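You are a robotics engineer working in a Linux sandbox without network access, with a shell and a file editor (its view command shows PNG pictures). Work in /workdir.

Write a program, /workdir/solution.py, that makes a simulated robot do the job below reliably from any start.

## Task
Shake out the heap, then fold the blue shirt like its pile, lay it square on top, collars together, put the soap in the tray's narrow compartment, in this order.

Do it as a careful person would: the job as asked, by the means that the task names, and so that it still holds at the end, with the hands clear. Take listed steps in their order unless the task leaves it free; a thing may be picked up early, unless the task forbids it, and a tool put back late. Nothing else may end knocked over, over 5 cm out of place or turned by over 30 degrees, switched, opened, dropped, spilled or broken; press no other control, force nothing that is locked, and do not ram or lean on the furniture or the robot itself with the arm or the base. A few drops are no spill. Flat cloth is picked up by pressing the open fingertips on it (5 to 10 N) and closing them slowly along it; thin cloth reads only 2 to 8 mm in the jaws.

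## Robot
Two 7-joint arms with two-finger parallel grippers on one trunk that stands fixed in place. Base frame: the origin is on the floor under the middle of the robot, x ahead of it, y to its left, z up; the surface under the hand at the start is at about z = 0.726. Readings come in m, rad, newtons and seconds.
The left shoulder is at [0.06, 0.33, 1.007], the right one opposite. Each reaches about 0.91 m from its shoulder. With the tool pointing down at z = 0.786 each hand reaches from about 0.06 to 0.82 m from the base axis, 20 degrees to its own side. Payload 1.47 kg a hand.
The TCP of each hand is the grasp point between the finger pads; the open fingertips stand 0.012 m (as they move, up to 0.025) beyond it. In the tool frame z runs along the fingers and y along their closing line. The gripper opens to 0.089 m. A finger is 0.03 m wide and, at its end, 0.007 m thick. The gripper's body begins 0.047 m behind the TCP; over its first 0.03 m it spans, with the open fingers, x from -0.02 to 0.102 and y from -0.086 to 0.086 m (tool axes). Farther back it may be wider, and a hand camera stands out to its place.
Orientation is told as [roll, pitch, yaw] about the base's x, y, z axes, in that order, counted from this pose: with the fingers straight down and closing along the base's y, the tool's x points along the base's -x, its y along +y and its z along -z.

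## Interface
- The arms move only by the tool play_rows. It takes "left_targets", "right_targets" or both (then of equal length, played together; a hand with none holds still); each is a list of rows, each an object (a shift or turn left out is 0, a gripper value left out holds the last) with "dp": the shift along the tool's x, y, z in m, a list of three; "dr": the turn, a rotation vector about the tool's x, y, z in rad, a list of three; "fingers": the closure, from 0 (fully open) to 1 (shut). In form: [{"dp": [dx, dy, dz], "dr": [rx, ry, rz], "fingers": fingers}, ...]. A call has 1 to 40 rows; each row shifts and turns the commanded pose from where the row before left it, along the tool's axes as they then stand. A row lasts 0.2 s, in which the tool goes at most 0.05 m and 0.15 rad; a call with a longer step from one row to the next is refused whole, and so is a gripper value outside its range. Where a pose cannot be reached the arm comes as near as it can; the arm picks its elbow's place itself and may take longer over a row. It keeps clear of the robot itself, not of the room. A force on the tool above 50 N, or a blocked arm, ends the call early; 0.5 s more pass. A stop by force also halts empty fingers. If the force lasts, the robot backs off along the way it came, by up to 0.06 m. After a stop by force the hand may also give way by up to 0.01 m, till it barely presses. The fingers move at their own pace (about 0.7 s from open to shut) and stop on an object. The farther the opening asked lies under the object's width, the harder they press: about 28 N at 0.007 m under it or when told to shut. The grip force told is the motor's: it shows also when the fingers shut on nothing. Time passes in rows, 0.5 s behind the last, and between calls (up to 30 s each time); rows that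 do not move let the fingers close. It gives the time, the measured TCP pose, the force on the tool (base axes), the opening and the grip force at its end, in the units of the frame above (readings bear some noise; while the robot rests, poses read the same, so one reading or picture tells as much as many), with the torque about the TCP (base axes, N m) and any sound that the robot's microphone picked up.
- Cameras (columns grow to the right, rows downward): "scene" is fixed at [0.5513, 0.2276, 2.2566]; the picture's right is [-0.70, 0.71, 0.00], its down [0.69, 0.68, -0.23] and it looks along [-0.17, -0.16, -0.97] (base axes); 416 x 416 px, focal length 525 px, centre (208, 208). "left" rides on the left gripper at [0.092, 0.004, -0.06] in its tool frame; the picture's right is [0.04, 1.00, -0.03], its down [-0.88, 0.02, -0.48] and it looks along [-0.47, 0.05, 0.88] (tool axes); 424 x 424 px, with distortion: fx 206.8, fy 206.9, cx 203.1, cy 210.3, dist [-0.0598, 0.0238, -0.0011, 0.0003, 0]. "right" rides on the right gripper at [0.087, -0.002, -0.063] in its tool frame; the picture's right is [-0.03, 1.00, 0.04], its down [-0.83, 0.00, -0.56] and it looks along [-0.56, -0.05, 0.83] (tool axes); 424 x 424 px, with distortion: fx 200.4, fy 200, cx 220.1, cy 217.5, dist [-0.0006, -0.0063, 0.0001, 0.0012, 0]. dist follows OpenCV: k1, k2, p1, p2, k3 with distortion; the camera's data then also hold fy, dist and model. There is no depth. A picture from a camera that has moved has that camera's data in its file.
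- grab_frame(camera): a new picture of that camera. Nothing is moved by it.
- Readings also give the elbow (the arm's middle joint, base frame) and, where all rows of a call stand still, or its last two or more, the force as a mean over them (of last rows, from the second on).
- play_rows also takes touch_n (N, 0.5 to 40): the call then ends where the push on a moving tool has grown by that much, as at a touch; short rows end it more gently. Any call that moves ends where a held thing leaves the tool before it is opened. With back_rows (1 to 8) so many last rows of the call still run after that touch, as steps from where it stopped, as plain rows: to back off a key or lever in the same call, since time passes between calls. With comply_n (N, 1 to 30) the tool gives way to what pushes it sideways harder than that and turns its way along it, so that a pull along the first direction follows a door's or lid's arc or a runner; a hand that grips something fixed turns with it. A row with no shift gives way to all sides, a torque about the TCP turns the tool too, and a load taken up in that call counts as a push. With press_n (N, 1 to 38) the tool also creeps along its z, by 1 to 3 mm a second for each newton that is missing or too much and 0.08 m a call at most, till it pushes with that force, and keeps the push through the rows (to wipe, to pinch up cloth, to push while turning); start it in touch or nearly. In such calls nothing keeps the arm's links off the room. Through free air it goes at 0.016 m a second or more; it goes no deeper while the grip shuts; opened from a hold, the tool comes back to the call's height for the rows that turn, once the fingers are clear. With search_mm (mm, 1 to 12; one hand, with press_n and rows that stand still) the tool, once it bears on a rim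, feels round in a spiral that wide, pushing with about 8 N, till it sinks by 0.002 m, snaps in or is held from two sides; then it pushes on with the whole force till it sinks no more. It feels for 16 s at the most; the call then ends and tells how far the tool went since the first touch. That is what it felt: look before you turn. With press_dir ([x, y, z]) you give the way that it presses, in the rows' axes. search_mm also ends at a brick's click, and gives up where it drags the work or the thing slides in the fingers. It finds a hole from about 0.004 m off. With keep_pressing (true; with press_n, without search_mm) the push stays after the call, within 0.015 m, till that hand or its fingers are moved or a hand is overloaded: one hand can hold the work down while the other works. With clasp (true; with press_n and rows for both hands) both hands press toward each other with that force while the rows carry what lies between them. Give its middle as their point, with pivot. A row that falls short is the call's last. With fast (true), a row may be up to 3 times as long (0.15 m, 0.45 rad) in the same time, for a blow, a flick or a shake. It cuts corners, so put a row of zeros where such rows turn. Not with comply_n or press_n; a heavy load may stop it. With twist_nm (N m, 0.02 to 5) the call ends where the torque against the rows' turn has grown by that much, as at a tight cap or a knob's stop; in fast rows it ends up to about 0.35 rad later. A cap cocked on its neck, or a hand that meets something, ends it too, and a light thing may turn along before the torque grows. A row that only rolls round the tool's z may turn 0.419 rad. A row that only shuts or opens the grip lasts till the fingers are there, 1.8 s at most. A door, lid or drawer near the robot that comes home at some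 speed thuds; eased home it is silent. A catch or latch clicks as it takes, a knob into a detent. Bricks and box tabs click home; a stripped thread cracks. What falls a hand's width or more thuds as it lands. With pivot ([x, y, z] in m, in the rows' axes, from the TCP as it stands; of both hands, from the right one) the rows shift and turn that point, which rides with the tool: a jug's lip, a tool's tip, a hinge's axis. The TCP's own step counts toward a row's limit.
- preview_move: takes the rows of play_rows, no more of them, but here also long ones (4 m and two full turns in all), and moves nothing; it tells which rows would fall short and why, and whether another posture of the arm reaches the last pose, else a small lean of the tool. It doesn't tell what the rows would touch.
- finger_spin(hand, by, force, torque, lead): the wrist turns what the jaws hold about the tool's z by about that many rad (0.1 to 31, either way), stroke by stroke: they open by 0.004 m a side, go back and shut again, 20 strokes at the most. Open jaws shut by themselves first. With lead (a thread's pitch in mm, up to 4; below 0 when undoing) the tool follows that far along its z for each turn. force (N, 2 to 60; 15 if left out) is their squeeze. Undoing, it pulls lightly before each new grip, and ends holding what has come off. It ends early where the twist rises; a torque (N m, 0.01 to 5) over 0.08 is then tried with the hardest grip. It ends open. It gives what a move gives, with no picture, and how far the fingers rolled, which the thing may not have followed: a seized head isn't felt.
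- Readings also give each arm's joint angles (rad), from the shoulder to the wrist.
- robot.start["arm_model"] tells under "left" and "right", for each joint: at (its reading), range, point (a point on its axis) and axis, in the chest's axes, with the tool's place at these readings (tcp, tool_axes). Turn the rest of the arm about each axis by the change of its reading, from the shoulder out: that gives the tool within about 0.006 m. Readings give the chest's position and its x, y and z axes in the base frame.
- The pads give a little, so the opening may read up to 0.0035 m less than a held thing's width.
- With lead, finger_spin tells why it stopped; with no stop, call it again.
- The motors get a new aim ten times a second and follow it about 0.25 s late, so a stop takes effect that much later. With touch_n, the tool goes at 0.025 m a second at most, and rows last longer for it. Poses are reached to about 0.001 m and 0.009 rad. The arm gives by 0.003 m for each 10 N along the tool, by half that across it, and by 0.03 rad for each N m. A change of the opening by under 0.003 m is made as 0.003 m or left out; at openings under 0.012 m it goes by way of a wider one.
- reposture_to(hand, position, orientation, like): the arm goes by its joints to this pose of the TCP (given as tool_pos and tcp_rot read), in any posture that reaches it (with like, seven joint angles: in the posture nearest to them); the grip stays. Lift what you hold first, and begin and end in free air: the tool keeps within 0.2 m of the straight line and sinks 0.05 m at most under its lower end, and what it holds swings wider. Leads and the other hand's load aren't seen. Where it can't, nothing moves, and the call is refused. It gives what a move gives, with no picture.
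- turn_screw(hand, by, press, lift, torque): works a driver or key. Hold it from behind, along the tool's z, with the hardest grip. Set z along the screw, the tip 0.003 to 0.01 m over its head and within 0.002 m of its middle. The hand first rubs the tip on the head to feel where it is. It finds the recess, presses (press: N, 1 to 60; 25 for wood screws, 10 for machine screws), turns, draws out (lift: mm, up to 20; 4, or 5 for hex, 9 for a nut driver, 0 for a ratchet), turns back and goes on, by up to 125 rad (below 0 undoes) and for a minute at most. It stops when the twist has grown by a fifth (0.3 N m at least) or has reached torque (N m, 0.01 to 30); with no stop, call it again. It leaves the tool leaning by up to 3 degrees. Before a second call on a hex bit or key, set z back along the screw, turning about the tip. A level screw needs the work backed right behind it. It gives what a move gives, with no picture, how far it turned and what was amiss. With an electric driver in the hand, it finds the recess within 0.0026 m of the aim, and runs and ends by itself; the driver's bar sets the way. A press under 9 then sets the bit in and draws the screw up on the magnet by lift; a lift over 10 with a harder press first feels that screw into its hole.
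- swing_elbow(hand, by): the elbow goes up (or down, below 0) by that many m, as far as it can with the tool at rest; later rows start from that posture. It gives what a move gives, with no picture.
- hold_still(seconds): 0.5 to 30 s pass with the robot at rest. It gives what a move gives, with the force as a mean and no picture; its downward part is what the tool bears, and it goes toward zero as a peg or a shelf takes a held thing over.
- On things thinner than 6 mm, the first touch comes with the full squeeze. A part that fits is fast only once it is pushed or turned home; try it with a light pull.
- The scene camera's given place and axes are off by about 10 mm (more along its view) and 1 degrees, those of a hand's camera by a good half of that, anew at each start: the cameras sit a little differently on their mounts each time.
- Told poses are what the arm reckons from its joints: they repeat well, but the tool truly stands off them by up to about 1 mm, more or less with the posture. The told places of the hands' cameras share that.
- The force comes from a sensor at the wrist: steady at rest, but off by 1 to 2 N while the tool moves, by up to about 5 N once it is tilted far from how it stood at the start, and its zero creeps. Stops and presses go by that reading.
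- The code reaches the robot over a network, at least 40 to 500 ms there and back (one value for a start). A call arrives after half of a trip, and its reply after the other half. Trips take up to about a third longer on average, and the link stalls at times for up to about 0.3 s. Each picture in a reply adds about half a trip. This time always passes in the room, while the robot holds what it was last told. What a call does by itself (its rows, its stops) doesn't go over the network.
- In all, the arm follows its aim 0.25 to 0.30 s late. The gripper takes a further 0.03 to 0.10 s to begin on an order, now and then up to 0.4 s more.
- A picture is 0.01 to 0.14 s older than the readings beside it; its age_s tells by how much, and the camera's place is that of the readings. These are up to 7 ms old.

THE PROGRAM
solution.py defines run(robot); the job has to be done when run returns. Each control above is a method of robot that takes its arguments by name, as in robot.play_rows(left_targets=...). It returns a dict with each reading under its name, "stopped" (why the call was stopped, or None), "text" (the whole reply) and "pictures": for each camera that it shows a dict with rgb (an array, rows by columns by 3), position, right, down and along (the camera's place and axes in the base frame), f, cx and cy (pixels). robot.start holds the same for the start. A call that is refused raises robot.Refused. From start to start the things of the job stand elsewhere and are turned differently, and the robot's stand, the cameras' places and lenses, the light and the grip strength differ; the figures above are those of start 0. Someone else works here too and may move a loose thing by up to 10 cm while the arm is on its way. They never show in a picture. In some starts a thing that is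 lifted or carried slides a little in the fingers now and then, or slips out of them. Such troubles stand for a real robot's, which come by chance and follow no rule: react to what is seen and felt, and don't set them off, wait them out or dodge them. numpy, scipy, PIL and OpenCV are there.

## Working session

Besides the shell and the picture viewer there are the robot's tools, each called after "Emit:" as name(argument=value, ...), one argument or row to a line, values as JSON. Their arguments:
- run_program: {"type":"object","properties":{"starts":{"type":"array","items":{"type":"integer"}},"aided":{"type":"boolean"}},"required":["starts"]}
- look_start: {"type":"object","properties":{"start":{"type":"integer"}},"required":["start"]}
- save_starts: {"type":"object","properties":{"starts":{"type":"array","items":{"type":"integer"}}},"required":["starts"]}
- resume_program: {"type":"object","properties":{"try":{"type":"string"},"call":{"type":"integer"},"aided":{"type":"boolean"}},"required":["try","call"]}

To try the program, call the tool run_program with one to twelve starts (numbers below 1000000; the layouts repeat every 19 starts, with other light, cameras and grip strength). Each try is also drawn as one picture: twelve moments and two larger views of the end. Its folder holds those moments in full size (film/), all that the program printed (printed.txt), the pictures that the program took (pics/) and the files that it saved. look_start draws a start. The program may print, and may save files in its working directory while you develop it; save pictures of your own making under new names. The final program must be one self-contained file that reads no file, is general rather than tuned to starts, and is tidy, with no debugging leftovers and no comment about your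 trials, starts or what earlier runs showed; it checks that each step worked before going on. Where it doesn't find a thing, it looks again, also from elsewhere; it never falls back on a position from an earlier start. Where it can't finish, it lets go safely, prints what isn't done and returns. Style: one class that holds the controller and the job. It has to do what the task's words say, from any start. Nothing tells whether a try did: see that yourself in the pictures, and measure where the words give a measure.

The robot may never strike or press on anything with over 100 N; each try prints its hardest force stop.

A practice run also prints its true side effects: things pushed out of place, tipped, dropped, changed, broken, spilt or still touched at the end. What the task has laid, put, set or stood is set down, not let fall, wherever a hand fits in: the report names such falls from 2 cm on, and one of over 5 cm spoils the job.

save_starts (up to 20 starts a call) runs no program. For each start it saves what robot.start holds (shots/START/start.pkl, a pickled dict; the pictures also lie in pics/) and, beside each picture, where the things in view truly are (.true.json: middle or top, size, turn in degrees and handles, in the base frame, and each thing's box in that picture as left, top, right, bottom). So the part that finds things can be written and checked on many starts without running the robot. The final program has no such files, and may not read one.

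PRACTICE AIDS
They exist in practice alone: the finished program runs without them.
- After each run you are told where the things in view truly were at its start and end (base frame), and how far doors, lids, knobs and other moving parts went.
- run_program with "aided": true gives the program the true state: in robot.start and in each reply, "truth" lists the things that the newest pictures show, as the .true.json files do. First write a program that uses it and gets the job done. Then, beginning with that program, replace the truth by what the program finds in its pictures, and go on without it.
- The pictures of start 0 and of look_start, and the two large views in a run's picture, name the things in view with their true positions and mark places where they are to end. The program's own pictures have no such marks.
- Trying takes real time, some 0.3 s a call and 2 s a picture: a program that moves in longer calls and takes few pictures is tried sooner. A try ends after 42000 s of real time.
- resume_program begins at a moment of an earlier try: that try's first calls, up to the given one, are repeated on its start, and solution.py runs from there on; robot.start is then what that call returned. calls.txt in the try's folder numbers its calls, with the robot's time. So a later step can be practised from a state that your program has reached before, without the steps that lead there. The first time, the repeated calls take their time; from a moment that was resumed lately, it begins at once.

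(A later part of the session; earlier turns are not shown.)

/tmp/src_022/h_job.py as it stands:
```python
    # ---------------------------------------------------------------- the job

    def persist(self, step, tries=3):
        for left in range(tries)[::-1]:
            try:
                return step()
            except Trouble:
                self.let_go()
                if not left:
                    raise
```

```bash
cd /workdir; cat src/c_cam.py src/d_find.py
```

```text
    # ---------------------------------------------------------------- cameras

    def picture(self, camera):
        return remounted(self.call("grab_frame", camera=camera)["pictures"][camera], self.mount[camera])

    def view_pose(self, hand, eye, target, yaw=None):
        """The pose that has a hand's camera at eye, with the target in the middle of what the fingers leave free."""
        yaw = self.outward(hand, target) if yaw is None else yaw
        lean = (np.arctan2(np.subtract(target, eye[:2]) @ unit(yaw), eye[2]) + 0.33) * unit(yaw)
        return self.reachable(hand, [[*(eye - tool_axes(yaw, lean).apply(TIP_TO_CAMERA)), yaw, *lean]])[0]

    def pose_above(self, hand, target, height):
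        arm = self.from_shoulder(hand, target)
        back = norm(arm) - np.clip(norm(arm) - 0.2 * height, 0.38, 0.72)
        return self.view_pose(hand, np.r_[target - back * unit(heading(arm)), height], target)

    def rest_pose(self, hand):
        """At rest the left hand watches the free part of the bench and the right one the tray."""
        if hand == "left":
            return self.view_pose(hand, np.array([0.12, 0.17, 0.68]), [0.29, 0.17], 0.0)
        return self.pose_above(hand, self.tray.centre if self.tray else np.array([0.29, -0.4]), 0.66)

    def rest(self, *hands):
        self.travel({h: as_goal(self.rest_pose(h)) for h in hands or HANDS})

    def look_at(self, hand, target, height):
        self.travel({hand: as_goal(self.pose_above(hand, target, height))})
        return self.picture(hand)

    def top_view(self, picture, height=0.003):
        """The picture laid on the map of the bench at this height, and which cells it covers."""
        coarse = cv2.resize(self.cells, None, fx=0.2, fy=0.2, interpolation=cv2.INTER_AREA)
        pixels = project(picture, self.to_base(np.dstack([coarse, np.full(coarse.shape[:2], height)])))
        pixels = cv2.resize(pixels.astype(np.float32), self.cells.shape[1::-1], interpolation=cv2.INTER_LINEAR)
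        seen = ((pixels > 1) & (pixels < len(picture["rgb"]) - 2)).all(-1)
        return cv2.remap(np.ascontiguousarray(picture["rgb"]), pixels, None, cv2.INTER_LINEAR), seen

    def bench_grain(self, picture):
        """The mottling of the bench top in a picture, and where that top is bare."""
        view, seen = self.top_view(picture, 0.0)
        u, v = self.cells[..., 0], self.cells[..., 1]
        area = seen & (u > 0.02) & (u < 0.75) & (v > -0.6) & (v < 0.45)
        grey = np.log(view.sum(-1) + 12.0)
        bare = area.copy()
        for tone, spread in ((colour_ratio(view, 2, 0), 0.22), (grey, 0.6)):
            bare &= np.abs(blur(tone, 2) - np.median(tone[area & (np.abs(v) < 0.3)])) < spread
        return np.tanh((blur(grey, 1.8) - blur(grey, 8)) / 0.04), bare

    def calibrate(self, shots):
        """Find how the cameras sit on their mounts, and the bench's height, from patches of the bench top
        that two pictures share."""
        half, search = 20, 18
        grains = [self.bench_grain(picture) for _, picture in shots]
        pairs, places = [], []
        for a, (grain_a, bare_a) in enumerate(grains):
            for b, (grain_b, bare_b) in enumerate(grains[:a]):
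                shared = grown(bare_a & bare_b, -half)
                for row, column in np.argwhere(shared[40:-40:16, 40:-40:16]) * 16 + 40:
                    around = lambda image, r: image[row - r:row + r + 1, column - r:column + r + 1]
                    match = cv2.matchTemplate(around(grain_b, half + search), around(grain_a, half), cv2.TM_CCOEFF_NORMED)
                    i, j = np.unravel_index(match.argmax(), match.shape)
                    if match[i, j] > 0.55 and 0 < min(i, j) and max(i, j) < 2 * search and (match > 0.85 * match[i, j]).sum() < 40:
                        peak = [(line[2] - line[0]) / (4 * line[1] - 2 * line[0] - 2 * line[2] + 1e-9)
                                for line in (match[i - 1:i + 2, j], match[i, j - 1:j + 2])]
                        at = self.cells[row, column]
                        pairs.append((a, b))
                        places.append([[*at, 0], [*(at - (np.array([i, j]) + peak - search) * self.CELL), 0]])
        if len(pairs) < 40:
            raise Trouble("the bench top is not seen well enough")
        pairs, places = np.array(pairs), self.to_base(places)
        axes = np.array([camera_axes(picture) for _, picture in shots])[pairs]
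        eyes = np.array([picture["position"] for _, picture in shots])[pairs]
        cameras = np.array([CAMERAS.index(camera) for camera, _ in shots])[pairs]
        rays = np.einsum("nkji,nkj->nki", axes, places - eyes)
        doubt = np.r_[np.repeat([0.012, 0.005, 0.012, 0.005, 0.02, 0.015], 3), 0.015]

        def misfit(scaled):
            errors = (scaled * doubt)[:-1].reshape(-1, 6)
            turned = np.einsum("nkij,nkj->nki", axes @ Rotation.from_rotvec(errors[:, :3]).as_matrix()[cameras], rays)
            moved = eyes + np.einsum("nkij,nkj->nki", axes, errors[cameras, 3:])
            hits = moved + turned * (self.origin[2] + scaled[-1] * doubt[-1] - moved[..., 2:]) / turned[..., 2:]
            return (hits[:, 0] - hits[:, 1])[:, :2]

        scaled = np.zeros(len(doubt))
        for tolerance in (0.03, 0.01, 0.005, 0.003, 0.002, 0.0015):
            weight = 1 / (1 + (norm(misfit(scaled)) / tolerance) ** 2)[:, None] / tolerance
            scaled = optimize.least_squares(lambda x: np.r_[(misfit(x) * weight).ravel(), x], scaled, max_nfev=4).x
        self.mount = dict(zip(CAMERAS, (scaled * doubt)[:-1].reshape(-1, 6)))
        self.origin[2] += scaled[-1] * doubt[-1]

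    # ---------------------------------------------------------------- finding the rigid things

    def sample(self, image, points):
        """Values of a map at places on the bench."""
        index = (self.cells[0, 0] - points) / self.CELL
        return ndimage.map_coordinates(image.astype(np.float32), np.moveaxis(index, -1, 0), order=1, mode="nearest")

    def inside(self, box, margin=0.0):
        return (np.abs((self.cells - box.centre) @ flat_axes(box.angle).T) < box.size / 2 + margin).all(-1)

    def tints(self, picture, height):
        """Maps of how much bluer and how much greener than the bench top things are."""
        view, seen = self.top_view(picture, height)
        blue, green = colour_ratio(view, 2, 0), colour_ratio(view, 1, 0)
        u, v = self.cells[..., 0], self.cells[..., 1]
        bench = seen & (u > 0) & (u < 0.75) & (np.abs(v) < 0.55) & (blue > -0.7) & (blue < 0.25) & (view.max(-1) < 220)
        if not bench.any():
            raise Trouble("the bench is not in view")
        return [(tint - np.median(tint[bench])) * seen for tint in (blue, green)]

    def find_tray(self, picture, near):
        """The tray's box. Once its size is known, it is placed by its narrow compartment, which no shirt hides."""
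        blue, green = self.tints(picture, TRAY_RIM)
        orange = -np.max([blue + green, 2.5 * blue, 5 * green], 0)
        orange = orange > np.clip(0.45 * np.percentile(orange, 99.3), 0.35, 0.7)
        orange &= grown(largest_blob(grown(orange, 12) | (blue > 0.4) & grown(orange, 90)), 2)
        orange &= grown(grown(orange, -2), 6)
        if orange.sum() < 1500:
            return None
        seen = box_around(self.cells[orange], near)
        if not self.tray_home:
            return seen if 1.35 < seen.size[0] / seen.size[1] < 1.75 and 0.25 < seen.size[1] < 0.38 else None
        missing = self.tray_home.size - seen.size
        if abs(missing[1]) > 0.03 or missing[0] < -0.03:
            return None
        return Box(seen.centre + missing[0] / 2 * unit(seen.angle), seen.angle, self.tray_home.size)

    def find_pile(self, picture, tray, height=0.04):
        blue, _ = self.tints(picture, height)
        pile = largest_blob((blue > 0.15) & self.inside(tray, 0.01), 7)
        return box_around(self.cells[pile], tray.angle) if pile.sum() * self.CELL ** 2 > 0.07 else None

    def find_soap(self, picture):
        blue, green = self.tints(picture, SOAP_TOP)
        green = blur(np.minimum(green - 0.6 * blue, green), 1.5) * (np.abs(self.cells[..., 1]) < 0.6) * (self.cells[..., 0] > -0.04)
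        soap = green > max(0.12, 0.4 * green.max())
        soap = largest_blob(grown(grown(soap, 4), -4), 5)
        if not 0.001 < soap.sum() * self.CELL ** 2 < 0.008:
            return None
        box = box_around(self.cells[soap], 0.0)
        return box if box.size[0] > box.size[1] else box_around(self.cells[soap], np.pi / 2)

    def lines_in(self, pictures, height, feature):
        """Map of the lines that the pictures agree on at this height."""
        total, count = 0.0, 0.3
        for picture in pictures:
            view, seen = self.top_view(picture, height)
            seen = grown(seen, -5)
            total, count = total + np.tanh(feature(np.log(view + 8.0))) * seen, count + seen
        return total / count

    def find_bench(self, pictures, tray):
        """Put the bench frame, which is roughly right already, on the bench's near and right edges."""
        def edge(axis, offsets, stretch, angles):
            steps = self.lines_in(pictures, 0.0, lambda view: norm(np.gradient(blur(view, 1.5), axis=axis)) / 0.06)
            grid = np.stack(np.meshgrid(offsets, stretch, indexing="ij")[::1 - 2 * axis], -1)
            score = np.array([np.percentile(self.sample(steps, grid @ flat_axes(a)), [15, 30, 50], axis=1).mean(0) for a in angles])
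            best = score.max(0)
            row = np.nonzero((best == ndimage.maximum_filter1d(best, 11)) & (best >= (0.6, 1)[axis] * best.max()))[0][-1]
            return offsets[row], angles[score[:, row].argmax()]

        near, angle = edge(0, np.arange(-0.08, 0.06, 0.002), np.arange(-0.2, 0.35, 0.01), np.arange(-0.15, 0.15, 0.004))
        side = (corners(tray) @ flat_axes(angle)[1]).min()
        right, _ = edge(1, side - np.arange(0.006, 0.09, 0.002), near + np.arange(0.02, 0.78, 0.01), [angle])
        self.shift_frame(np.array([near, right + HALF_BENCH]) @ flat_axes(angle), angle)

    def shift_frame(self, origin, angle):
        self.origin = self.to_base([*origin, 0])
        self.turn += angle

    def find_basket(self, pictures, near, heights):
        """The basket's rim, a thin bright line, within 0.1 m of a place: its box and its height."""
        offsets = np.arange(-0.28, 0.28, 0.003)
        grid = np.stack(np.meshgrid(offsets, offsets, indexing="ij"), -1)
        best = (0.2, None, None)
        for height in heights:
            rim = self.lines_in(pictures, height, lambda view: (blur(view, 1) - blur(view, 3)).mean(-1) / 0.06)
            for angle in np.arange(-0.7, 0.7, 0.02):
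                turned = self.sample(rim, near + grid @ flat_axes(angle))
                sides = []
                for lines, run, halves in ((turned, 55, range(40, 60)), (turned.T, 75, range(31, 46))):
                    lines = ndimage.uniform_filter1d(lines, run, axis=1, mode="constant")
                    pairs = np.array([np.roll(lines, k // 2, 0) + np.roll(lines, -k // 2, 0) for k in range(2 * halves[0], 2 * halves[-1])])
                    sides.append((pairs.max(0), pairs.argmax(0) + 2 * halves[0]))
                score = (sides[0][0] + sides[1][0].T) / 4 * (np.abs(grid) < 0.11).all(-1)
                i, j = np.unravel_index(score.argmax(), score.shape)
                if score[i, j] > best[0]:
                    size = 0.003 * np.array([sides[0][1][i, j], sides[1][1][j, i]])
                    best = (score[i, j], Box(near + grid[i, j] @ flat_axes(angle), angle, size), height)
        return best[1:]
```

```bash
cd /workdir; cat src/e_cloth.py
```

```text
    # ---------------------------------------------------------------- finding the shirt

    def lookup(self, image, points):
        """Values of a map in the cells nearest to these places."""
        index = ((self.cells[0, 0] - points) / self.CELL + 0.5).astype(int)
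        return image[index[..., 0].clip(0, image.shape[0] - 1), index[..., 1].clip(0, image.shape[1] - 1)]

    def drawn(self, outline):
        mask = np.zeros(self.cells.shape[:2], np.uint8)
        return cv2.fillPoly(mask, [np.round((self.cells[0, 0] - outline) / self.CELL).astype(np.int32)[:, ::-1].copy()], 1) > 0

    def outline(self, mask, spacing):
        columns, rows = max(cv2.findContours(mask.astype(np.uint8), cv2.RETR_EXTERNAL, cv2.CHAIN_APPROX_NONE)[0], key=len)[:, 0].T
        return resampled(self.cells[rows, columns][::3], spacing)

    def match_cut(self, cloth):
        """Lay the shirt's cut on the cloth, doubled over where the cloth's near edge is. Gives the pose of the cut
        (the middle of its hem and its heading), where that edge is, and how much stays unexplained."""
        cut, depth = depth_map(self.drawn(CUT), self.CELL), depth_map(cloth, self.CELL)
        crease = np.percentile(np.where(cloth, self.cells[..., 0], 1).min(0)[cloth.any(0)], 40)
        rim, inner = self.outline(cloth, 0.02), self.cells[::22, ::22][cloth[::22, ::22]]
        rim = rim[rim[:, 0] > crease + 0.03]
        weight = np.minimum(rim[:, 0] - crease, 0.25)
        seen = np.vstack([rim, inner])
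        seen = np.stack([seen, seen * [-1, 1] + [2 * crease, 0]])[:, None]
        pattern = self.cells[::26, ::26][cut[::26, ::26] > 0]

        def misfit(poses):
            covered = self.lookup(cut, turned(seen - poses[:, None, :2], -poses[:, 2:])).max(0)
            laid = turned(pattern, poses[:, 2:]) + poses[:, None, :2]
            laid[..., 0] = crease + np.abs(laid[..., 0] - crease)
            off = np.abs(covered[:, :len(rim)])
            return (off / (off + 0.015) @ weight / weight.sum() + (-covered[:, len(rim):] / 0.03).clip(0, 1).mean(1)
                    + (-self.lookup(depth, laid) / 0.05).clip(0, 1).mean(1))

        grid = lattice(crease + np.arange(0, 0.42, 0.04), inner[:, 1].mean() + np.arange(-0.12, 0.13, 0.04), np.arange(0, 2 * np.pi, 0.13))
        from_middle = lambda poses: poses - np.c_[0.35 * unit(poses[:, 2]), np.zeros(len(poses))]
        cost = misfit(from_middle(grid))
        for keep, spread in zip((150, 100, 60, 40, 30, 20, 12, 8, 6, 4), 0.02 * 0.78 ** np.arange(10)):
            trials = grid[np.argsort(cost)[:keep], None] + self.chance.normal(size=(keep, 14, 3)) * [1, 1, 3] * spread * (np.arange(14) > 0)[:, None]
            cost = misfit(from_middle(trials.reshape(-1, 3))).reshape(keep, -1)
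            grid, cost = trials[np.arange(keep), cost.argmin(1)], cost.min(1)
        return from_middle(grid)[cost.argmin()], crease, cost.min()

    def fit_outline(self, cloth, outline, pose):
        """Shift and turn an outline from a pose till it lies on the cloth's rim: its pose, and how far off each point stays."""
        depth = depth_map(cloth, self.CELL)
        off = lambda pose: self.sample(depth, pose[:2] + turned(outline, pose[2]))
        for tolerance in (0.05, 0.008):
            pose = optimize.least_squares(off, pose, loss="soft_l1", f_scale=tolerance, x_scale=[1, 1, 3],
                                          jac=lambda pose: optimize.approx_fprime(pose, off, 0.002)).x
        return pose, off(pose)

    def extent(self, cloth, axis, at):
        """From where to where the cloth reaches along an axis of the bench, at this value of the other one."""
        places = self.cells[cloth & (np.abs(self.cells[..., 1 - axis] - at) < 0.008)]
        if not len(places):
            raise Trouble("the shirt is not where it was laid")
        return np.array([places[:, axis].min(), places[:, axis].max()])

    def find_cloth(self, picture, height=0.005):
        """Map of the loose shirt in a picture."""
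        blue, _ = self.tints(picture, height)
        pile = corners(self.pile)
        eye = self.to_bench(picture["position"])
        pile = np.vstack([pile, eye[:2] + (pile - eye[:2]) * eye[2] / (eye[2] - PILE_TOP)]).astype(np.float32)
        free = ~grown(self.drawn(cv2.convexHull(pile)[:, 0]), 5) & (self.cells[..., 0] > -0.02) & (np.abs(self.cells[..., 1]) < HALF_BENCH + 0.01)
        return largest_blob((blue > max(0.25, 0.5 * np.percentile(blue[free], 98))) & free, 5)

    def locate_shirt(self):
        """Map of the loose shirt from the first camera that sees enough of it on the bench; else an empty one."""
        for camera in CAMERAS:
            cloth = self.find_cloth(self.picture(camera))
            if (grown(cloth, -12) & self.bare_bench()).any():
                return cloth
        return np.zeros_like(cloth)

    def find_collar(self, cloth, near, search):
        """The pose of the collar on the cloth's rim, within so much of a pose."""
        poses = near + lattice(*[np.linspace(-search, search, 61)] * 2, np.arange(-0.4, 0.41, 0.05))
        rims = poses[:, None, :2] + turned(COLLAR, poses[:, 2:])
        cost = np.abs(self.lookup(depth_map(cloth, self.CELL), rims)).clip(0, 0.015) + ~self.lookup(cloth, rims - 0.02 * unit(poses[:, 2:]))
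        return poses[cost.sum(1).argmin()]

    def neckline(self, picture, collar, height, search):
        """How plainly (0 to 1) the deep neckline of the front shows near the collar's pose: the edge of its band, and the seam beside that."""
        view, _ = self.top_view(picture, height)
        cloth = grown(self.tints(picture, height)[0] > 0.25, -3)
        slope = np.stack(np.gradient(-blur(np.log(view.sum(-1) + 10.0), 0.8)), -1) * cloth[..., None]
        slope -= blur(slope, 2)
        slope /= np.hypot(norm(slope), 0.006)[..., None]
        t = np.linspace(-0.85, 0.85, 30)
        places = collar[:2] + lattice(*[np.arange(-search, search + 0.001, 0.002)] * 2)[:, None]
        best = 0.0
        for depth, width, skew in product((0.072, 0.079, 0.086), (0.068, 0.074, 0.08), (-0.1, 0, 0.1)):
            arc = turned(np.stack([depth * (np.abs(t) ** 2.3 - 1), width * t], -1), collar[2] + skew)
            out = unit(heading(np.gradient(arc, axis=0)) + np.pi / 2)
            edge, before_seam, after_seam = ((self.lookup(slope, places + arc + by * out) * out).sum(-1) ** 3 for by in (0, 0.0183, 0.0237))
            best = max(best, (0.44 * edge + 0.28 * (after_seam - before_seam)).mean(1).max())
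        return best

    def front_shows(self, pose):
        """Look from close by at the collar of the shirt that lies at this pose: how plainly its front shows."""
        collar = pose + np.r_[SHIRT_LENGTH * unit(pose[2]), 0]
        picture = self.look_at("left" if np.sin(pose[2]) > 0 else "right", collar[:2] - 0.08 * unit(pose[2]), 0.3)
        return self.neckline(picture, self.find_collar(self.tints(picture, 0.005)[0] > 0.3, collar, 0.12), 0.005, 0.01)

    def hold_near(self, cloth, point, inset=0.02):
        """The place nearest to a point that lies far enough inside the cloth for a pinch."""
        places = self.cells[(depth_map(cloth, self.CELL) > inset) & self.bare_bench()]
        if not len(places):
            raise Trouble("no part of the shirt lies where it can be pinched")
        return places[norm(places - np.asarray(point)[..., None, :]).argmin(-1)]

    def bare_bench(self):
        """Where the fingers can press on the bench itself."""
        return (self.cells[..., 0] > 0.012) & (self.cells[..., 1] < WALL_SIDE + 0.015) & ~self.inside(self.tray, 0.042) & ~self.inside(self.basket, 0.04)

    def can_pinch(self, grips):
        """Whether the hands reach these places together."""
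        lines = []
        for hand, place in grips.items():
            if not 0.2 < norm(self.from_shoulder(hand, place)) < 0.85:
                return False
            goal = self.level_grip(hand, [*place, 0], self.outward(hand, place))
            line = self.arm_line(hand, np.r_[goal["at"], goal["yaw"], goal["lean"]])
            camera = goal["at"] + tool_axes(goal["yaw"], goal["lean"]).apply(TIP_TO_CAMERA)
            lines.append(np.vstack([np.linspace(line[:-1], line[1:], 8).reshape(-1, 3), camera, goal["at"] + [0, 0, 0.1]]))
        return len(lines) < 2 or norm(lines[0][:, None] - lines[1]).min() > 0.15

    def best_grips(self, cloth, pose, crease):
        """The two single-layer places on the cloth's rim that come nearest to a corner of the hem and the shoulder
        of the same side: the grips, their distance in the cut, and how far they are from those two."""
        rim = resampled(CUT, 0.012)
        laid = turned(rim, pose[2]) + pose[:2]
        twin = turned(laid * [-1, 1] + [2 * crease, 0] - pose[:2], -pose[2])
        laid[:, 0] = crease + np.abs(laid[:, 0] - crease)
        near = laid[:, 0] < crease + 0.05
        single = (self.lookup(depth_map(self.drawn(CUT), self.CELL), twin) < -0.012) | near
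        places = np.where(near[:, None], self.hold_near(cloth, laid, 0.012), self.hold_near(cloth, laid))
        doubt = 2 * np.abs(self.lookup(depth_map(cloth, self.CELL), laid)) + ~single
        cost = np.min([(1.5 * norm(rim - HALF_CUT[0] * side) + doubt)[:, None] + norm(rim - SHOULDER * side) + doubt
                       for side in np.array([[1, 1], [1, -1]])], 0) + 0.3 * np.outer(near, near) + (norm(rim[:, None] - rim) < 0.46)
        for hem, shoulder in np.transpose(np.unravel_index(np.argsort(cost, axis=None)[:(cost < 0.45).sum()], cost.shape)):
            pair = sorted(places[[hem, shoulder]], key=lambda place: -place[1])
            for grips in (dict(zip(HANDS, pair)), dict(zip(HANDS, pair[::-1]))):
                if self.can_pinch(grips):
                    return grips, norm(rim[hem] - rim[shoulder]) - 0.04, cost[hem, shoulder]
        return None, None, None

    def loose_end(self, cloth):
        """Which hand pinches a corner that sticks out of tangled cloth, where and how high. A shirt that is
        not on the bench is felt for on the pile."""
        if not cloth.any():
            return "right", self.pile.centre, PILE_TOP + 0.006
        rim = self.outline(cloth, 0.01)
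        places = self.hold_near(cloth, rim)
        bluntness = self.lookup(blur(cloth, 18), rim) + 0.22 * (rim[:, 0] < 0.1) + 0.02 * self.chance.normal(size=len(rim))
        stretch = np.array([norm(self.from_shoulder(h, places)) for h in HANDS])
        for index in np.argsort(bluntness + (stretch.min(0) - 0.6).clip(0, 0.1)):
            hand = HANDS[stretch[:, index].argmin()]
            if self.can_pinch({hand: places[index]}):
                return hand, places[index], 0.003
        raise Trouble("the shirt is out of reach")
```

```bash
cd /workdir; cat src/g_shirt.py src/h_job.py src/z_dev.py; cat /tmp/e.py
```

```text
    # ---------------------------------------------------------------- handling cloth

    def pinch(self, grips, yaw=None, gap=0.045, floor=0.0):
        """Press the open fingertips on the cloth at each hand's place, shut them and lift a little."""
        at = lambda height: {h: self.level_grip(h, [*place, floor + height], self.outward(h, place) if yaw is None else yaw, gap=gap)
                             for h, place in grips.items()}
        self.travel(at(0.14))
        self.go(at(0.02), {**at(0.0), "speed": 0.1}, speed=0.35)
        for _ in range(8):
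            push = {h: self.force(h)[2] for h in grips}
            if all(3 < force < 14 for force in push.values()):
                break
            self.move({h: self.shifted(h, [0, 0, -0.004 if force < 1.2 else 0.00045 * (force - 8)]) for h, force in push.items()})
        shut = lambda lift, gap, rows: {**{h: self.shifted(h, [0, 0, lift], gap=gap) for h in grips}, "rows": rows}
        self.carry(shut(-0.001, gap / 2, 1), shut(0.0, 0, 4), shut(0.03, 0, 1), hands=grips)

    def carry(self, *legs, hands=HANDS, **options):
        self.go(*legs, **options)
        if not all(self.holds(h) for h in hands):
            raise Trouble("the shirt is not in the jaws")

    def bar(self, middle, height, span, angle=np.pi / 2, yaw=0.0, lean=0.0, **more):
        """A leg that has the hands this far apart, the left one towards the heading angle from their middle."""
        return {**{h: dict(at=[*(middle + SIDE[h] * span / 2 * unit(angle)), height], yaw=yaw, lean=[lean, 0]) for h in HANDS}, **more}

    def tension(self):
        line = self.place("left") - self.place("right")
        return (self.force("right") - self.force("left")) @ line / norm(line) / 2

    def release(self, *hands):
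        hands = hands or HANDS
        self.move({**{h: dict(gap=0.045) for h in hands}, "rows": 2}, {**{h: self.shifted(h, [0, 0, 0.14]) for h in hands}, "speed": 0.3},
                  {h: dict(gap=JAWS) for h in hands})
        self.rest(*hands)

    def let_go(self):
        """Set down whatever the hands hold on the free part of the bench, and bring them to rest."""
        laden = [h for h in HANDS if self.place(h)[2] > 0.08 and (self.holds(h) or self.holds_soap(h))]
        with suppress(Trouble):
            if laden:
                over = lambda height: {h: dict(at=[0.25, 0.14 + SIDE[h] * 0.13 * (len(laden) - 1), height], yaw=0.0) for h in laden}
                aside = {h: dict(at=[0.2, 0.1 + SIDE[h] * 0.36, 0.5], yaw=0.0) for h in HANDS}
                self.move({**aside, **over(max(self.place(h)[2] for h in laden))}, over(0.05), speed=0.3)
                self.move(over(0.006), touch_n=4)
        with suppress(Trouble):
            self.move({h: dict(gap=min(self.state[h + "_gripper_width"] + 0.03, JAWS)) for h in HANDS})
            self.move({h: self.shifted(h, [0, 0, max(0.2 - self.place(h)[2], 0)]) for h in HANDS}, {h: dict(gap=JAWS) for h in HANDS}, speed=0.3)
            self.rest()

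    def shake(self, hands):
        strokes = [[0.04, 0, -0.11], [0, 0, 0], [-0.04, 0, -0.11], [0, 0, 0]]
        self.carry(*[{h: self.shifted(h, stroke) for h in hands} for stroke in strokes], hands=hands, speed=0.7)

    def hoist(self, hand, place, floor):
        """Lift the shirt clear of the bench in one hand and shake it, with the other hand watching. Gives the hand's place."""
        other, side = OTHER[hand], SIDE[hand]
        top = np.array([0.24, 0.11 - 0.11 * side, 0.82])
        self.travel({other: as_goal(self.view_pose(other, np.array([0.16, top[1] - 0.24 * side, 0.5]), top[:2] + [0.05, 0], 0.5 * side))})
        self.pinch({hand: place}, floor=floor)
        self.carry({hand: self.shifted(hand, [0, 0, 0.2])}, {hand: dict(at=top, yaw=self.outward(hand, top))}, hands=[hand])
        self.shake([hand])
        return top

    def trail(self, hand, place, floor):
        """Hoist the shirt, trail its lowest end on the bench, lower if it hangs short, and pinch that end with the other hand."""
        other, side = OTHER[hand], SIDE[hand]
        top = self.hoist(hand, place, floor)
        for lower in (0.0, 0.22):
            path = top + [[0, 0, -lower], [0, 0.46 * side, -0.46 - lower]]
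            self.carry(*[{hand: dict(at=at, yaw=self.outward(hand, at))} for at in path], hands=[hand], speed=0.35)
            cloth = self.find_cloth(self.picture(other)) & (side * (self.cells[..., 1] - top[1]) < 0.28)
            if grown(cloth, -12).any():
                points = self.cells[cloth]
                return self.pinch({other: self.hold_near(cloth, points[norm(points - path[1, :2]).argmax()])}, floor=0.003)
        raise Trouble("the shirt's end is not found")

    def lane_middle(self, span):
        """Where the middle between the hands goes so that the shirt lands between tray and wall."""
        return min(corners(self.tray)[:, 1].max() + span / 2 + 0.11, WALL_SIDE - span / 2)

    def hang(self, span, step, height):
        """Lift the shirt in both hands, draw them apart till it is taut, and shake it. Gives their distance."""
        held = lambda span: self.bar([0.25, self.lane_middle(span)], height, span)
        self.carry({h: self.shifted(h, 0.03 * (self.place(OTHER[h]) - self.place(h)) + [0, 0, 0.17]) for h in HANDS}, held(span))
        slack = min(self.tension(), 1.0)
        while self.tension() < slack + 0.9 and span < 0.78:
            span += step
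            self.carry(held(span))
        if self.tension() > slack + 2.5:
            span -= min((self.tension() - slack - 1.2) / 130, step)
            self.carry(held(span))
        self.shake(HANDS)
        return span

    def lay(self, *legs):
        for h in HANDS:
            self.straighten(h)
        self.carry(*legs)
        self.release()

    def common_reach(self, v, span, height):
        return min(self.farthest(h, v + SIDE[h] * span / 2, height) for h in HANDS)

    def lay_towards(self, span, drop):
        """Lay the hanging shirt out from the back of the bench to its near edge. That turns it over."""
        v = self.lane_middle(span)
        far = min(0.03 + drop, self.common_reach(v, span, drop + 0.03))
        path = [(far, drop + 0.03, 0.3), (far, drop - 0.03, 0.15), (0.23, 0.2, 0.35), (0.03, 0.022, 0.25)]
        self.lay(*[self.bar([u, v], height, span, speed=speed) for u, height, speed in path])

    def lay_away(self, span):
        """Lay the shirt, which hangs by one side, out from the near edge to the back, with its sleeves tucked under."""
        v = self.lane_middle(span)
        far = min(0.49, self.common_reach(v, span, 0.02))
        path = [(0.14, 0.62, 0.25), (0.14, 0.57, 0.15), (0.01, 0.46, 0.25), (0.01, 0.42, 0.2), (far - 0.05, 0.06, 0.3), (far, 0.02, 0.15)]
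        self.lay(*[self.bar([u, v], height, span, speed=speed) for u, height, speed in path])

    def spread_shirt(self):
        """Shake the shirt out and lay it down, again and again, till it lies flat across the bench, front up. Gives its pose."""
        other_face = 1.0
        while self.shakes_left:
            self.shakes_left -= 1
            cloth, grips = self.locate_shirt(), None
            if cloth.sum() * self.CELL ** 2 > 0.14:
                pose, crease, misfit = self.match_cut(cloth)
                if misfit < 0.55:
                    grips, span, doubt = self.best_grips(cloth, pose, crease)
            if not grips:
                self.trail(*self.loose_end(cloth))
                self.lay_towards(self.hang(0.48, 0.06, 0.65), 0.52)
                continue
            ready = misfit < 0.45 and doubt < 0.15 and abs(np.cos(pose[2])) < 0.4 and min(place[0] for place in grips.values()) > crease + 0.25
            if ready:
                face = self.front_shows(pose)
                ready, other_face = face > np.clip(other_face + 0.1, 0.24, 0.34), face
            self.pinch(grips, floor=0.001)
            span = self.hang(span - 0.02, 0.03, 0.67)
            if not ready:
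                self.lay_towards(span, 0.58)
                continue
            self.lay_away(span)
            side = np.sign(np.sin(pose[2]))
            pose, off = self.fit_outline(self.locate_shirt(), BODY, [0.27, self.lane_middle(span) - 0.3 * side, side * np.pi / 2])
            if np.percentile(np.abs(off), 90) < 0.02:
                return pose
        raise Trouble("the shirt does not come to lie flat")

    # ---------------------------------------------------------------- folding

    def fold_across(self, pose):
        """Lift the shirt by its side seams so that it doubles over to the pile's length, give it a quarter turn, and lay
        it down with the chest on top. Gives the way that the collar then points along u, 1 or -1."""
        seams = sorted(pose[:2] + turned(np.array([[SHIRT_LENGTH - 0.008 - self.pile.size[0], side] for side in (0.218, -0.218)]), pose[2]), key=lambda place: -place[0])
        middle, span, way = np.mean(seams, 0), 0.435, -np.sign(np.sin(pose[2]))
        v = np.clip(self.to_bench([0.06, 0, 0])[1] + 0.17, 0.2, WALL_SIDE - 0.02 - span / 2)
        near = np.clip(self.to_bench(self.shoulder["left"])[0] + 0.28, 0.045, 0.13)
        start, end = (near, near + 0.36) if way < 0 else (near + 0.36, near)
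        self.pinch(dict(zip(HANDS, seams)), yaw=0.0)
        taken = {h: self.pose(h) for h in HANDS}

        def swing(middle, height, angle, speed):
            leg = self.bar(middle, height, span, angle, speed=speed)
            for h in HANDS:
                leg[h].update(yaw=taken[h][3] + angle, lean=turned(taken[h][4:], angle))
            return leg

        self.carry(swing(middle, 0.2, 0.1, 0.35), swing(middle, 0.36, 0.6, 0.35), swing([0.23, 0.2], 0.4, 1.1, 0.35), swing([0.23, v], 0.4, np.pi / 2, 0.35))
        path = [(start, 0.4, 0.25), (start, 0.33, 0.15), (end + 0.05 * way, 0.05, 0.3), (end, 0.015, 0.15)]
        self.lay(*[swing([u, v], height, np.pi / 2, speed) for u, height, speed in path])
        self.side_fold_line(way, 0.014)
        return way

    def side_fold_line(self, way, tolerance=0.03):
        """Where to pinch the doubled shirt, at the hem that lies under the chest and at the cross fold; and how far it reaches to the right."""
        cloth = self.locate_shirt()
        middle = self.extent(cloth, 1, 0.22).mean()
        across = middle + np.linspace(-0.15, 0.15, 7)
        folds, tops = np.transpose([self.extent(cloth, 0, v)[::int(way)] for v in across])
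        fold, angle = np.array([folds.mean(), middle]), heading(way * np.array([1, -np.polyfit(across, folds, 1)[0]]))
        length, neck = turned(self.find_collar(cloth, [tops[3] + 0.02 * way, middle, angle], 0.06)[:2] - fold, -angle)
        waist = self.extent(cloth, 1, fold[0] + 0.05 * way)
        if max(abs(length - 0.02 - self.pile.size[0]), abs(np.ptp(waist) - 0.48) / 3, abs(way * (waist.mean() - middle) - neck) / 3) > tolerance:
            raise Trouble("the doubled shirt does not lie square")
        aside = neck + 0.006 - way * (self.pile.size[1] / 2 - 0.008)
        line = fold + turned(np.array([[0.024, aside], [min(SHIRT_LENGTH - length, length - 0.02) - 0.035, aside]]), angle)
        return line[::int(way)], self.cells[cloth][:, 1].min()

    def fold_onto_pile(self, way):
        """Lift the doubled shirt along its right fold line, so that this side folds back, give it a quarter turn,
        and lay it on the pile so that its other side folds under."""
        _, right = self.side_fold_line(way)
        self.put_tray(np.array([0.175, min(right - 0.035, 0.04) - self.tray.size[0] / 2]), -way * np.pi / 2)
        line, _ = self.side_fold_line(way)
        self.pinch(dict(zip(HANDS, line)), yaw=0.0, gap=0.06, floor=0.003)
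        middle, span, pile = line.mean(0), norm(line[0] - line[1]) + 0.008, self.pile
        angle = wrap(pile.angle, np.pi / 2, np.pi)
        aim = pile.centre + (0.025 + span / 2 - pile.size[0] / 2) * unit(pile.angle)
        swing = lambda middle, height, angle, lean, speed: self.bar(middle, height, span, angle, angle - np.pi, lean, speed=speed)
        over = lambda beyond, height, lean, speed: swing(aim + beyond * unit(angle - np.pi / 2), PILE_TOP + height, angle, lean, speed)
        self.carry(swing(middle, 0.15, np.pi, 0, 0.25), swing(middle, 0.35, 2.6, 0, 0.35), swing((middle + aim) / 2, 0.54, 2.0, 0.4, 0.35), over(-0.1, 0.53, 0.5, 0.35))
        self.carry(over(-0.1, 0.46, 0.5, 0.15), over(0.23, 0.228, 0.5, 0.3), over(0.08, 0.215, 0.3, 0.3), over(-0.04, 0.11, 0.3, 0.3), over(-0.107, 0.03, 0.3, 0.15))
        self.release()

    def check_packet(self):
        """See that the folded shirt keeps within the pile's edges, with its collar in the middle over the pile's."""
        pile, height = self.pile, PILE_TOP + 0.015
        blue, _ = self.tints(self.look_at("right", pile.centre, 0.55), height)
        packet = largest_blob((blue > 0.25) & self.inside(pile, 0.12), 5)
        if (packet & ~self.inside(pile, 0.02)).sum() > 10:
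            raise Trouble("the folded shirt sticks out over its pile")
        collar = np.r_[pile.centre + pile.size[0] / 2 * unit(pile.angle), pile.angle]
        if self.neckline(self.look_at("right", collar[:2] - 0.08 * unit(pile.angle), 0.3 + height), collar, height, 0.03) < 0.25:
            raise Trouble("the collar does not show in the middle")
        self.rest("right")

    def take_back(self):
        """Lift the shirt from wherever it lies, set it down on the free part of the bench, and put the tray back."""
        hand, place, floor = self.loose_end(self.locate_shirt())
        self.hoist(hand, place, floor)
        self.carry(*[{hand: dict(at=[0.25, 0.23, height])} for height in (0.7, 0.05)], hands=[hand], speed=0.35)
        self.release(hand)
        self.rest()
        self.tray_back()

    # ---------------------------------------------------------------- the job

    def persist(self, step, tries=4):
        for left in range(tries)[::-1]:
            try:
                return step()
            except Trouble:
                if not left:
                    raise
                self.let_go()

    def stack_shirt(self, tries=4):
        """Shake out, fold and stack the shirt; begin anew while the result is not neat."""
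        for left in range(tries)[::-1]:
            way = self.persist(lambda: self.fold_across(self.spread_shirt()), 12)
            try:
                self.fold_onto_pile(way)
                return self.check_packet()
            except Trouble:
                if not left:
                    raise
                self.let_go()
                self.persist(self.take_back)

    def work(self):
        """Do the job. After a step that fails, only the tidying up is still done."""
        steps = [("finding the things", lambda: self.persist(self.survey)), ("making room for the shirt", self.clear_bench),
                 ("shaking out, folding and stacking the shirt", self.stack_shirt), ("putting the tray back", self.tray_back),
                 ("putting the soap in the tray", self.store_soap), ("putting the basket back", self.basket_back)]
        for name, step in steps:
            try:
                step()
            except Trouble as trouble:
                print(f"Not done: {name} ({trouble}).")
                self.let_go()
                if not self.basket_home:
                    print("Not done: the shirt and the soap.")
                    return

import time, pickle, traceback, sys
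np.set_printoptions(precision=3, suppress=True, linewidth=200)
def px(p): return np.round((np.array([.8,.7])-np.asarray(p)[...,:2])[...,::-1]/.002).astype(np.int32)
class Dev(ShirtJob):
    def __init__(s, robot):
        s.n = 0; s.truth = {}; s.hist = []; s.f = open('log.txt', 'w'); s.note(robot.start); s.last = None
        super().__init__(robot)
    def note(s, r):
        for t in r.get('truth') or []:
            n = t['name']
            if n != 'folded blue shirt' or n not in s.truth or t['centre'][2] > s.truth[n]['centre'][2] - .005: s.truth[n] = t
    def log(s, *a): print(*a, file=s.f, flush=True)
    def keys(s):
        sh = s.truth['blue shirt']; return s.to_bench(sh['own_corners'] + [sh['neck']])
    def memory(s):
        return {k: ('box', *v) if isinstance(v, Box) else v.copy() if hasattr(v, 'copy') else v for k, v in s.__dict__.items() if k not in ('robot','state','cells','f','hist','truth','last','chance','n')}
    def call(s, name, **k):
        who = [f.name for f in traceback.extract_stack() if f.name not in ('call','move','go','carry','<lambda>','<listcomp>','picture','persist')][-2:]
        t = time.time()
        try: r = super().call(name, **k)
        except Exception as e: s.log('REFUSED', who, str(e)[:200]); raise
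        s.n += 1; s.note(r); s.hist.append((name, k, dict(r), s.memory()))
        if name == 'grab_frame':
            s.log(f"[{s.n}] pic {k['camera']} {who[0]}/{who[1]}", *((*np.round(s.keys()*100).astype(int).tolist(), s.truth['blue shirt']['lies_open']) if 'blue shirt' in s.truth else ()))
        else:
            s.log(f"[{s.n}] {who[0]}/{who[1]} {time.time()-t:.0f}s t={r.get('t')} {(r.get('stopped') or '')[10:90]}",
              *[f"{h[0]}:{s.place(h)} w={s.state[h+'_gripper_width']*1000:.1f} F={s.force(h).round(1)}" for h in HANDS if h+'_targets' in k or k.get('hand')==h],
              *[l.replace('out of reach, approached as far as the arm can','OOR') for l in r['text'].split('\n') if 'reach' in l or 'sound' in l or 'heard' in l or 'meet' in l])
        return r
    def picture(s, camera):
        s.last = super().picture(camera); return s.last
    def let_go(s):
        s.log('LET GO', sys.exc_info()[1]); super().let_go()
    def show(s, cloth=None, lines=(), pts=(), height=0.005, text=''):
        v = s.top_view(s.last, height)[0][..., ::-1].copy()
        if cloth is not None: cv2.drawContours(v, cv2.findContours(cloth.astype(np.uint8), 0, 1)[0], -1, (0,255,0), 1)
        for l in lines: cv2.polylines(v, [px(l)], True, (0,255,255), 1)
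        for p in pts: cv2.circle(v, px(p).tolist(), 3, (0,0,255), -1)
        if 'blue shirt' in s.truth:
            for n, p in zip(['H1','H2','S1','S2','N'], s.keys()): cv2.circle(v, px(p).tolist(), 2, (0,255,255), -1); cv2.putText(v, n, px(p).tolist(), 0, .45, (0,255,255))
        cv2.putText(v, text, (200, 75), 0, .6, (0,255,255)); cv2.imwrite(f'v{s.n:03d}.png', v[50:440, 30:660])
    def true_face(s):
        K = s.keys()[:, :2]; a, b = K[4]-K[:2].mean(0), K[1]-K[0]; return a[0]*b[1]-a[1]*b[0] < 0
    def fit_outline(s, cloth, outline, pose):
        p, off = super().fit_outline(cloth, outline, pose); s.log('OUTLINE', p, np.int32(off*1000)); s.show(cloth, pts=p[:2]+turned(outline, p[2]), text='%.3f' % np.percentile(abs(off), 90)); return p, off
    def side_fold_line(s, *a):
        r = [()]
        try: r = super().side_fold_line(*a); s.log('LINE', *r[0], r[1]); return r
        finally: s.show(s.find_cloth(s.last), pts=r[0])
    def match_cut(s, cloth):
        r = super().match_cut(cloth); s.seen(cloth, *r); s.limit -= 1; assert s.limit > 0; return r
    limit = 99
    def neckline(s, *a):
        r = super().neckline(*a); s.log('NECK %.2f' % r, 'blue shirt' in s.truth and s.true_face())
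        return float(s.true_face() or a[2] > .02) if s.stand_in else r
    stand_in = False
    def stack_shirt(s): super().stack_shirt(s.redo)
    redo = 1
    def check_packet(s):
        s.picture('right'); s.show(lines=[corners(s.pile)], height=.058); super().check_packet()
    def loose_end(s, cloth):
        r = super().loose_end(cloth); s.show(cloth, pts=[r[1]]); s.limit -= 1; assert s.limit > 0; return r
    def seen(s, cloth, pose, crease, misfit):
        o = turned(resampled(CUT, .01), pose[2])+pose[:2]; o[:, 0] = crease+abs(o[:, 0]-crease); s.log('FIT', pose, '%.3f %.2f' % (crease, misfit)); s.show(cloth, [o], text='%.2f' % misfit)
for _n in ('find_tray', 'find_pile', 'find_soap', 'find_basket', 'best_grips'):
    def _w(s, *a, _n=_n, **k):
        r = getattr(super(Dev, s), _n)(*a, **k); s.log('  ', _n, str(r).replace('array', '').replace('np.float64', '')); return r
    setattr(Dev, _n, _w)
def run(robot):
    c = Dev(robot)
    try: experiment(c)
    except Exception: c.log(traceback.format_exc())
    pickle.dump(c.hist, open('hist.pkl', 'wb'))
def experiment(c):
    c.limit = 14; c.redo = 2; c.work(); c.look_at('right', c.tray.centre, .5); c.show(height=.058); c.picture('left'); c.show()
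```

```bash
cd /workdir; cat src/f_rigid.py
```

```text
    # ---------------------------------------------------------------- the survey

    def survey(self):
        """Look round with both hands, calibrate the cameras, and find the bench, the tray and the basket."""
        self.forget()
        shots = [(camera, self.robot.start["pictures"][camera]) for camera in CAMERAS]
        for target in ([0.32, -0.3], [0.25, -0.45], [0.25, -0.15], [0.45, -0.35]):
            self.reposture("right", self.pose_above("right", target + 0.02 * self.chance.normal(size=2), 0.66))
            self.tray = self.find_tray(self.picture("right"), 0.0)
            if self.tray:
                break
        else:
            raise Trouble("the tray is not found")
        self.shift_frame(self.tray.centre - [0.045 + self.tray.size[0] / 2, -0.4] @ flat_axes(self.tray.angle), self.tray.angle)
        self.tray = Box(np.array([0.29, -0.4]), 0.0, self.tray.size)
        views = {"left": [self.rest_pose("left"), self.view_pose("left", [0.27, 0.1, 0.48], [0.3, 0.05], -0.9),
                          self.view_pose("left", [0.28, 0.33, 0.5], [0.36, 0.36], 0.3), self.pose_above("left", np.array([0.36, 0.44]), 0.62)],
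                 "right": [self.view_pose("right", [0.28, -0.45, 0.46], [0.3, -0.48], -0.9), self.view_pose("right", [0.24, -0.18, 0.5], [0.33, -0.1], 0.6),
                           self.pose_above("right", np.array([0.4, -0.3]), 0.55), self.rest_pose("right")]}
        for step in range(4):
            for h in HANDS[::-1]:
                self.reposture(h, views[h][step])
            shots += [(h, self.picture(h)) for h in HANDS]
        shots.append(("scene", self.picture("scene")))
        self.calibrate(shots)
        left, right = ([remounted(picture, self.mount[h]) for camera, picture in shots[3:] if camera == h] for h in HANDS)
        self.locate_tray()
        self.find_bench(left + right, self.tray)
        self.locate_tray()
        self.tray_home = self.tray
        self.basket, self.basket_rim = self.find_basket(left, np.array([0.39, 0.45]), np.arange(0.07, 0.105, 0.008))
        if not self.basket:
            raise Trouble("the basket is not found")
        self.basket_home = self.basket
        self.rest()

    def locate_tray(self):
        """Look for the tray and its pile where the tray should be, then round about."""
        for offset in ([0, 0], [0.06, 0.08], [0.06, -0.08], [-0.06, 0]):
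            picture = self.look_at("right", self.tray.centre + offset, 0.66)
            tray = self.find_tray(picture, self.tray.angle)
            pile = tray and self.find_pile(picture, tray)
            if pile:
                self.tray, self.pile = tray, pile
                return
        raise Trouble("the tray with the pile is not found")

    # ---------------------------------------------------------------- basket, tray and soap

    def move_basket(self, corner, angle):
        """Slide the basket by its right wall till its near right corner is at this place."""
        def grip(corner, angle, lift=0.0, **more):
            at = [*(corner + 0.075 * unit(angle)), self.basket_rim - 0.028 + lift]
            return {"left": dict(at=at, yaw=angle, lean=0.6 * unit(angle), **more)}

        start = corners(self.basket)[2], self.basket.angle
        self.travel(grip(*start, 0.1))
        self.go(grip(*start, 0.035, gap=0.05), speed=0.2)
        self.go(grip(*start), touch_n=8)
        self.move({"left": dict(gap=0)})
        if not self.holds("left"):
            raise Trouble("the basket's wall is not in the jaws")
        self.move(grip(corner, angle, 0.002), speed=0.15)
        pose = self.pose("left")
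        self.basket = Box(pose[:2] + (self.basket.size / 2 - [0.075, 0]) @ flat_axes(pose[3]), pose[3], self.basket.size)
        self.move({"left": dict(gap=0.04)})
        self.go({"left": self.shifted("left", [-0.03, 0, 0.1])}, {"left": dict(gap=JAWS)})

    def put_basket(self, corner, angle):
        for _ in range(4):
            pictures = [self.look_at("left", self.basket.centre - [0, side], 0.55) for side in (0.14, 0.03)]
            self.basket = self.find_basket(pictures, self.basket.centre, [self.basket_rim])[0] or self.basket
            if norm(corners(self.basket)[2] - corner) < 0.02 and abs(self.basket.angle - angle) < 0.1:
                return
            try:
                self.move_basket(corner, angle)
            except Trouble:
                self.let_go()
        raise Trouble("the basket does not go to its place")

    def basket_aside(self, far):
        """Put the basket along the bench's left edge: out of the shirt's way, or where the hand can reach into it."""
        v = HALF_BENCH - 0.02 - self.basket_home.size[1]
        self.put_basket(np.array([min(self.farthest("left", v, 0.055, 0.005) - 0.075, 0.55) if far else 0.28, v]), 0.0)

    def turn_tray(self, centre, angle):
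        """Straddle the rim at the narrow compartment with the open jaws, and turn the tray as with a wrench. The hold, the
        hand's lean and the tray's path are chosen to keep the wrist away from the shoulder and the camera off the pile."""
        tray, way, share = self.tray, np.sign(angle - self.tray.angle), np.linspace(0, 1, 21)
        angles, leans = tray.angle + share * (angle - tray.angle), np.linspace(-0.12, 0.12, 13)[:, None]

        def plan(flip, aside, bulge):
            middles = tray.centre + np.outer(share, centre - tray.centre) + np.outer(np.sin(np.pi * share), [bulge * np.ptp(angles), 0])
            rims, yaws = middles + turned(np.array([0.003 - tray.size[0] / 2, aside]), angles), angles - 0.33 * way + flip
            room = norm(self.from_shoulder("right", rims - WRIST_TO_TIP[1] * leans[..., None] * unit(yaws)))
            cramp = 200 * (0.33 - room).clip(0) ** 2 + 5 * (leans - (0 if flip else 0.1)) ** 2
            twist = np.abs(yaws - 0.3 * way * (share == 0) - self.outward("right", rims)).max()
            return cramp.min(0).max() + 4 * max(twist - 2.4, 0) ** 2 + abs(aside) + bulge, middles, rims, yaws, leans[cramp.argmin(0), 0]

        _, middles, rims, yaws, leans = min(starmap(plan, product((0, np.pi, -np.pi), (0, 0.035, -0.035, 0.07, -0.07), (0.04, 0.07, 0.1))), key=lambda p: p[0])

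        def straddle(step, height, slack=0.0):
            yaw = yaws[step] - way * slack
            return {"right": dict(at=[*rims[step], height], yaw=yaw, lean=leans[step] * unit(yaw), gap=JAWS)}

        self.travel(straddle(0, 0.15, 0.3))
        self.go(straddle(0, 0.02, 0.3), speed=0.2)
        self.move(straddle(0, -0.012, 0.3), touch_n=4, speed=0.015)
        height = self.place("right")[2] + 0.002
        if height > 0.006:
            raise Trouble("a finger stands on the tray's rim")
        self.move(*[straddle(step, height) for step in range(len(share))], speed=0.15)
        done = norm(rims - self.place("right")[:2]).argmin()
        self.tray = Box(middles[done], angles[done], tray.size)
        self.move({"right": dict(yaw=self.pose("right")[3] - way * 0.25)}, speed=0.15)
        self.go({"right": self.shifted("right", [0, 0, 0.15])})

    def put_tray(self, centre, angle):
        for _ in range(4):
            self.locate_tray()
            if abs(self.tray.angle - angle) < 0.12 and norm(self.tray.centre - centre) < 0.03:
                return
            try:
                if abs(self.tray.angle - angle) < 0.3:
                    self.turn_tray((centre + self.tray.centre) / 2, angle - np.copysign(0.5, angle))
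                self.turn_tray(centre, angle)
            except Trouble:
                self.let_go()
        raise Trouble("the tray does not go to its place")

    def locate_soap(self, hand):
        """Find the soap from close above; if it is not where it was, search the bench from higher up."""
        for target, height in [(self.soap_place, 0.3), (self.soap_place, 0.55), ([0.2, 0.35 * SIDE[hand]], 0.6), ([0.25, 0.05], 0.6)]:
            soap = self.find_soap(self.look_at(hand, np.array(target), height))
            if soap and (height > 0.3 or norm(soap.centre - target) > 0.05):
                soap = self.find_soap(self.look_at(hand, soap.centre, 0.3))
            if soap:
                self.soap_place = soap.centre
                return soap
        raise Trouble("the soap is not found")

    def carry_soap(self, hand, route, height, yaw=0.0, tilt=0.0):
        """Take the soap across its width, leaning away from a wall of the basket beside it. Carry it along a route at this
        height, set it down at the end, and see that it lies there. On the route the fingers lean to their left by tilt."""
        def over(place, height, yaw=yaw, tilt=tilt, **more):
            goal = self.level_grip(hand, [*place, height], yaw, **more)
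            return {hand: {**goal, "lean": goal["lean"] + tilt * unit(yaw + np.pi / 2)}}

        def check_grip():
            if not self.holds_soap(hand):
                raise Trouble("the soap is not in the jaws")

        soap, target = self.locate_soap(hand), np.array(route[-1])
        angle, wall = wrap(soap.angle, -0.7, np.pi), min(resampled(corners(self.basket), 0.01) - soap.centre, key=norm)
        slant = 0.3 * np.sin(heading(wall) - angle) if norm(wall) < 0.065 else tilt
        grip = lambda height: over(soap.centre, height + 0.03 * abs(slant), angle, slant, gap=0.072)
        self.travel(grip(0.15))
        self.go(grip(0.035), speed=0.2)
        self.move(grip(0.005), touch_n=4)
        self.move({hand: dict(gap=0)})
        check_grip()
        lift = {hand: self.shifted(hand, [0, 0, height - self.place(hand)[2]]), "speed": 0.12}
        self.go(lift, *[over(place, height) for place in route], over(target, 0.028), speed=0.2)
        check_grip()
        self.move(over(target, -0.002), touch_n=3)
        self.soap_place = target
        self.move({hand: dict(gap=self.state[hand + "_gripper_width"] + 0.012)})
        self.move({hand: self.shifted(hand, [0, 0, 0.14])}, {hand: dict(gap=JAWS)}, speed=0.2)
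        if (np.abs(flat_axes(yaw) @ (self.locate_soap(hand).centre - target)) > [0.035, 0.013]).any():
            raise Trouble("the soap does not lie where it was set")

    def feel_bench(self, place):
        """Take the bench's height from a touch on a bare place."""
        touch = lambda height: {"left": self.level_grip("left", [*place, height], 0.0, gap=0.012)}
        self.travel(touch(0.12))
        self.go(touch(0.012), speed=0.2)
        if not self.move(touch(-0.012), touch_n=4, speed=0.01):
            self.origin[2] += np.clip(self.place("left")[2] - touch(0)["left"]["at"][2], -0.008, 0.008)
        self.move(touch(0.15), {"left": dict(gap=JAWS)})

    def clear_bench(self):
        """Make room for the shirt: the soap waits in the basket, and the basket at the back."""
        self.soap_place = np.array([0.12, 0.42])
        self.basket_aside(far=False)
        self.persist(lambda: self.carry_soap("left", [self.basket.centre - [0.04, 0]], self.basket_rim + 0.028), 10)
        self.basket_aside(far=True)
        self.feel_bench([0.2, 0.42])
        self.rest()

    def tray_back(self):
        self.put_tray(self.tray_home.centre, self.tray_home.angle)

    def basket_back(self):
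        self.put_basket(corners(self.basket_home)[2], self.basket_home.angle)
        self.rest()

    def store_soap(self):
        """Pass the soap from the basket to the right hand by way of the bench. That hand brings it along the narrow
        compartment, leaning away from the pile."""
        self.basket_aside(far=False)
        self.soap_place = self.basket.centre - [0.04, 0]
        self.persist(lambda: self.carry_soap("left", [self.to_bench([0.48, 0, 0])[:2]], self.basket_rim + 0.028), 10)
        self.travel({"left": as_goal(self.pose_above("left", self.basket.centre, 0.55))})
        self.locate_tray()
        route = self.tray.centre + np.array([[0.042 - self.tray.size[0] / 2, side] for side in (0.24, -0.03)]) @ flat_axes(self.tray.angle)
        self.persist(lambda: self.carry_soap("right", route, 0.048, self.tray.angle - np.pi / 2, 0.15), 10)
        self.rest("right")
```

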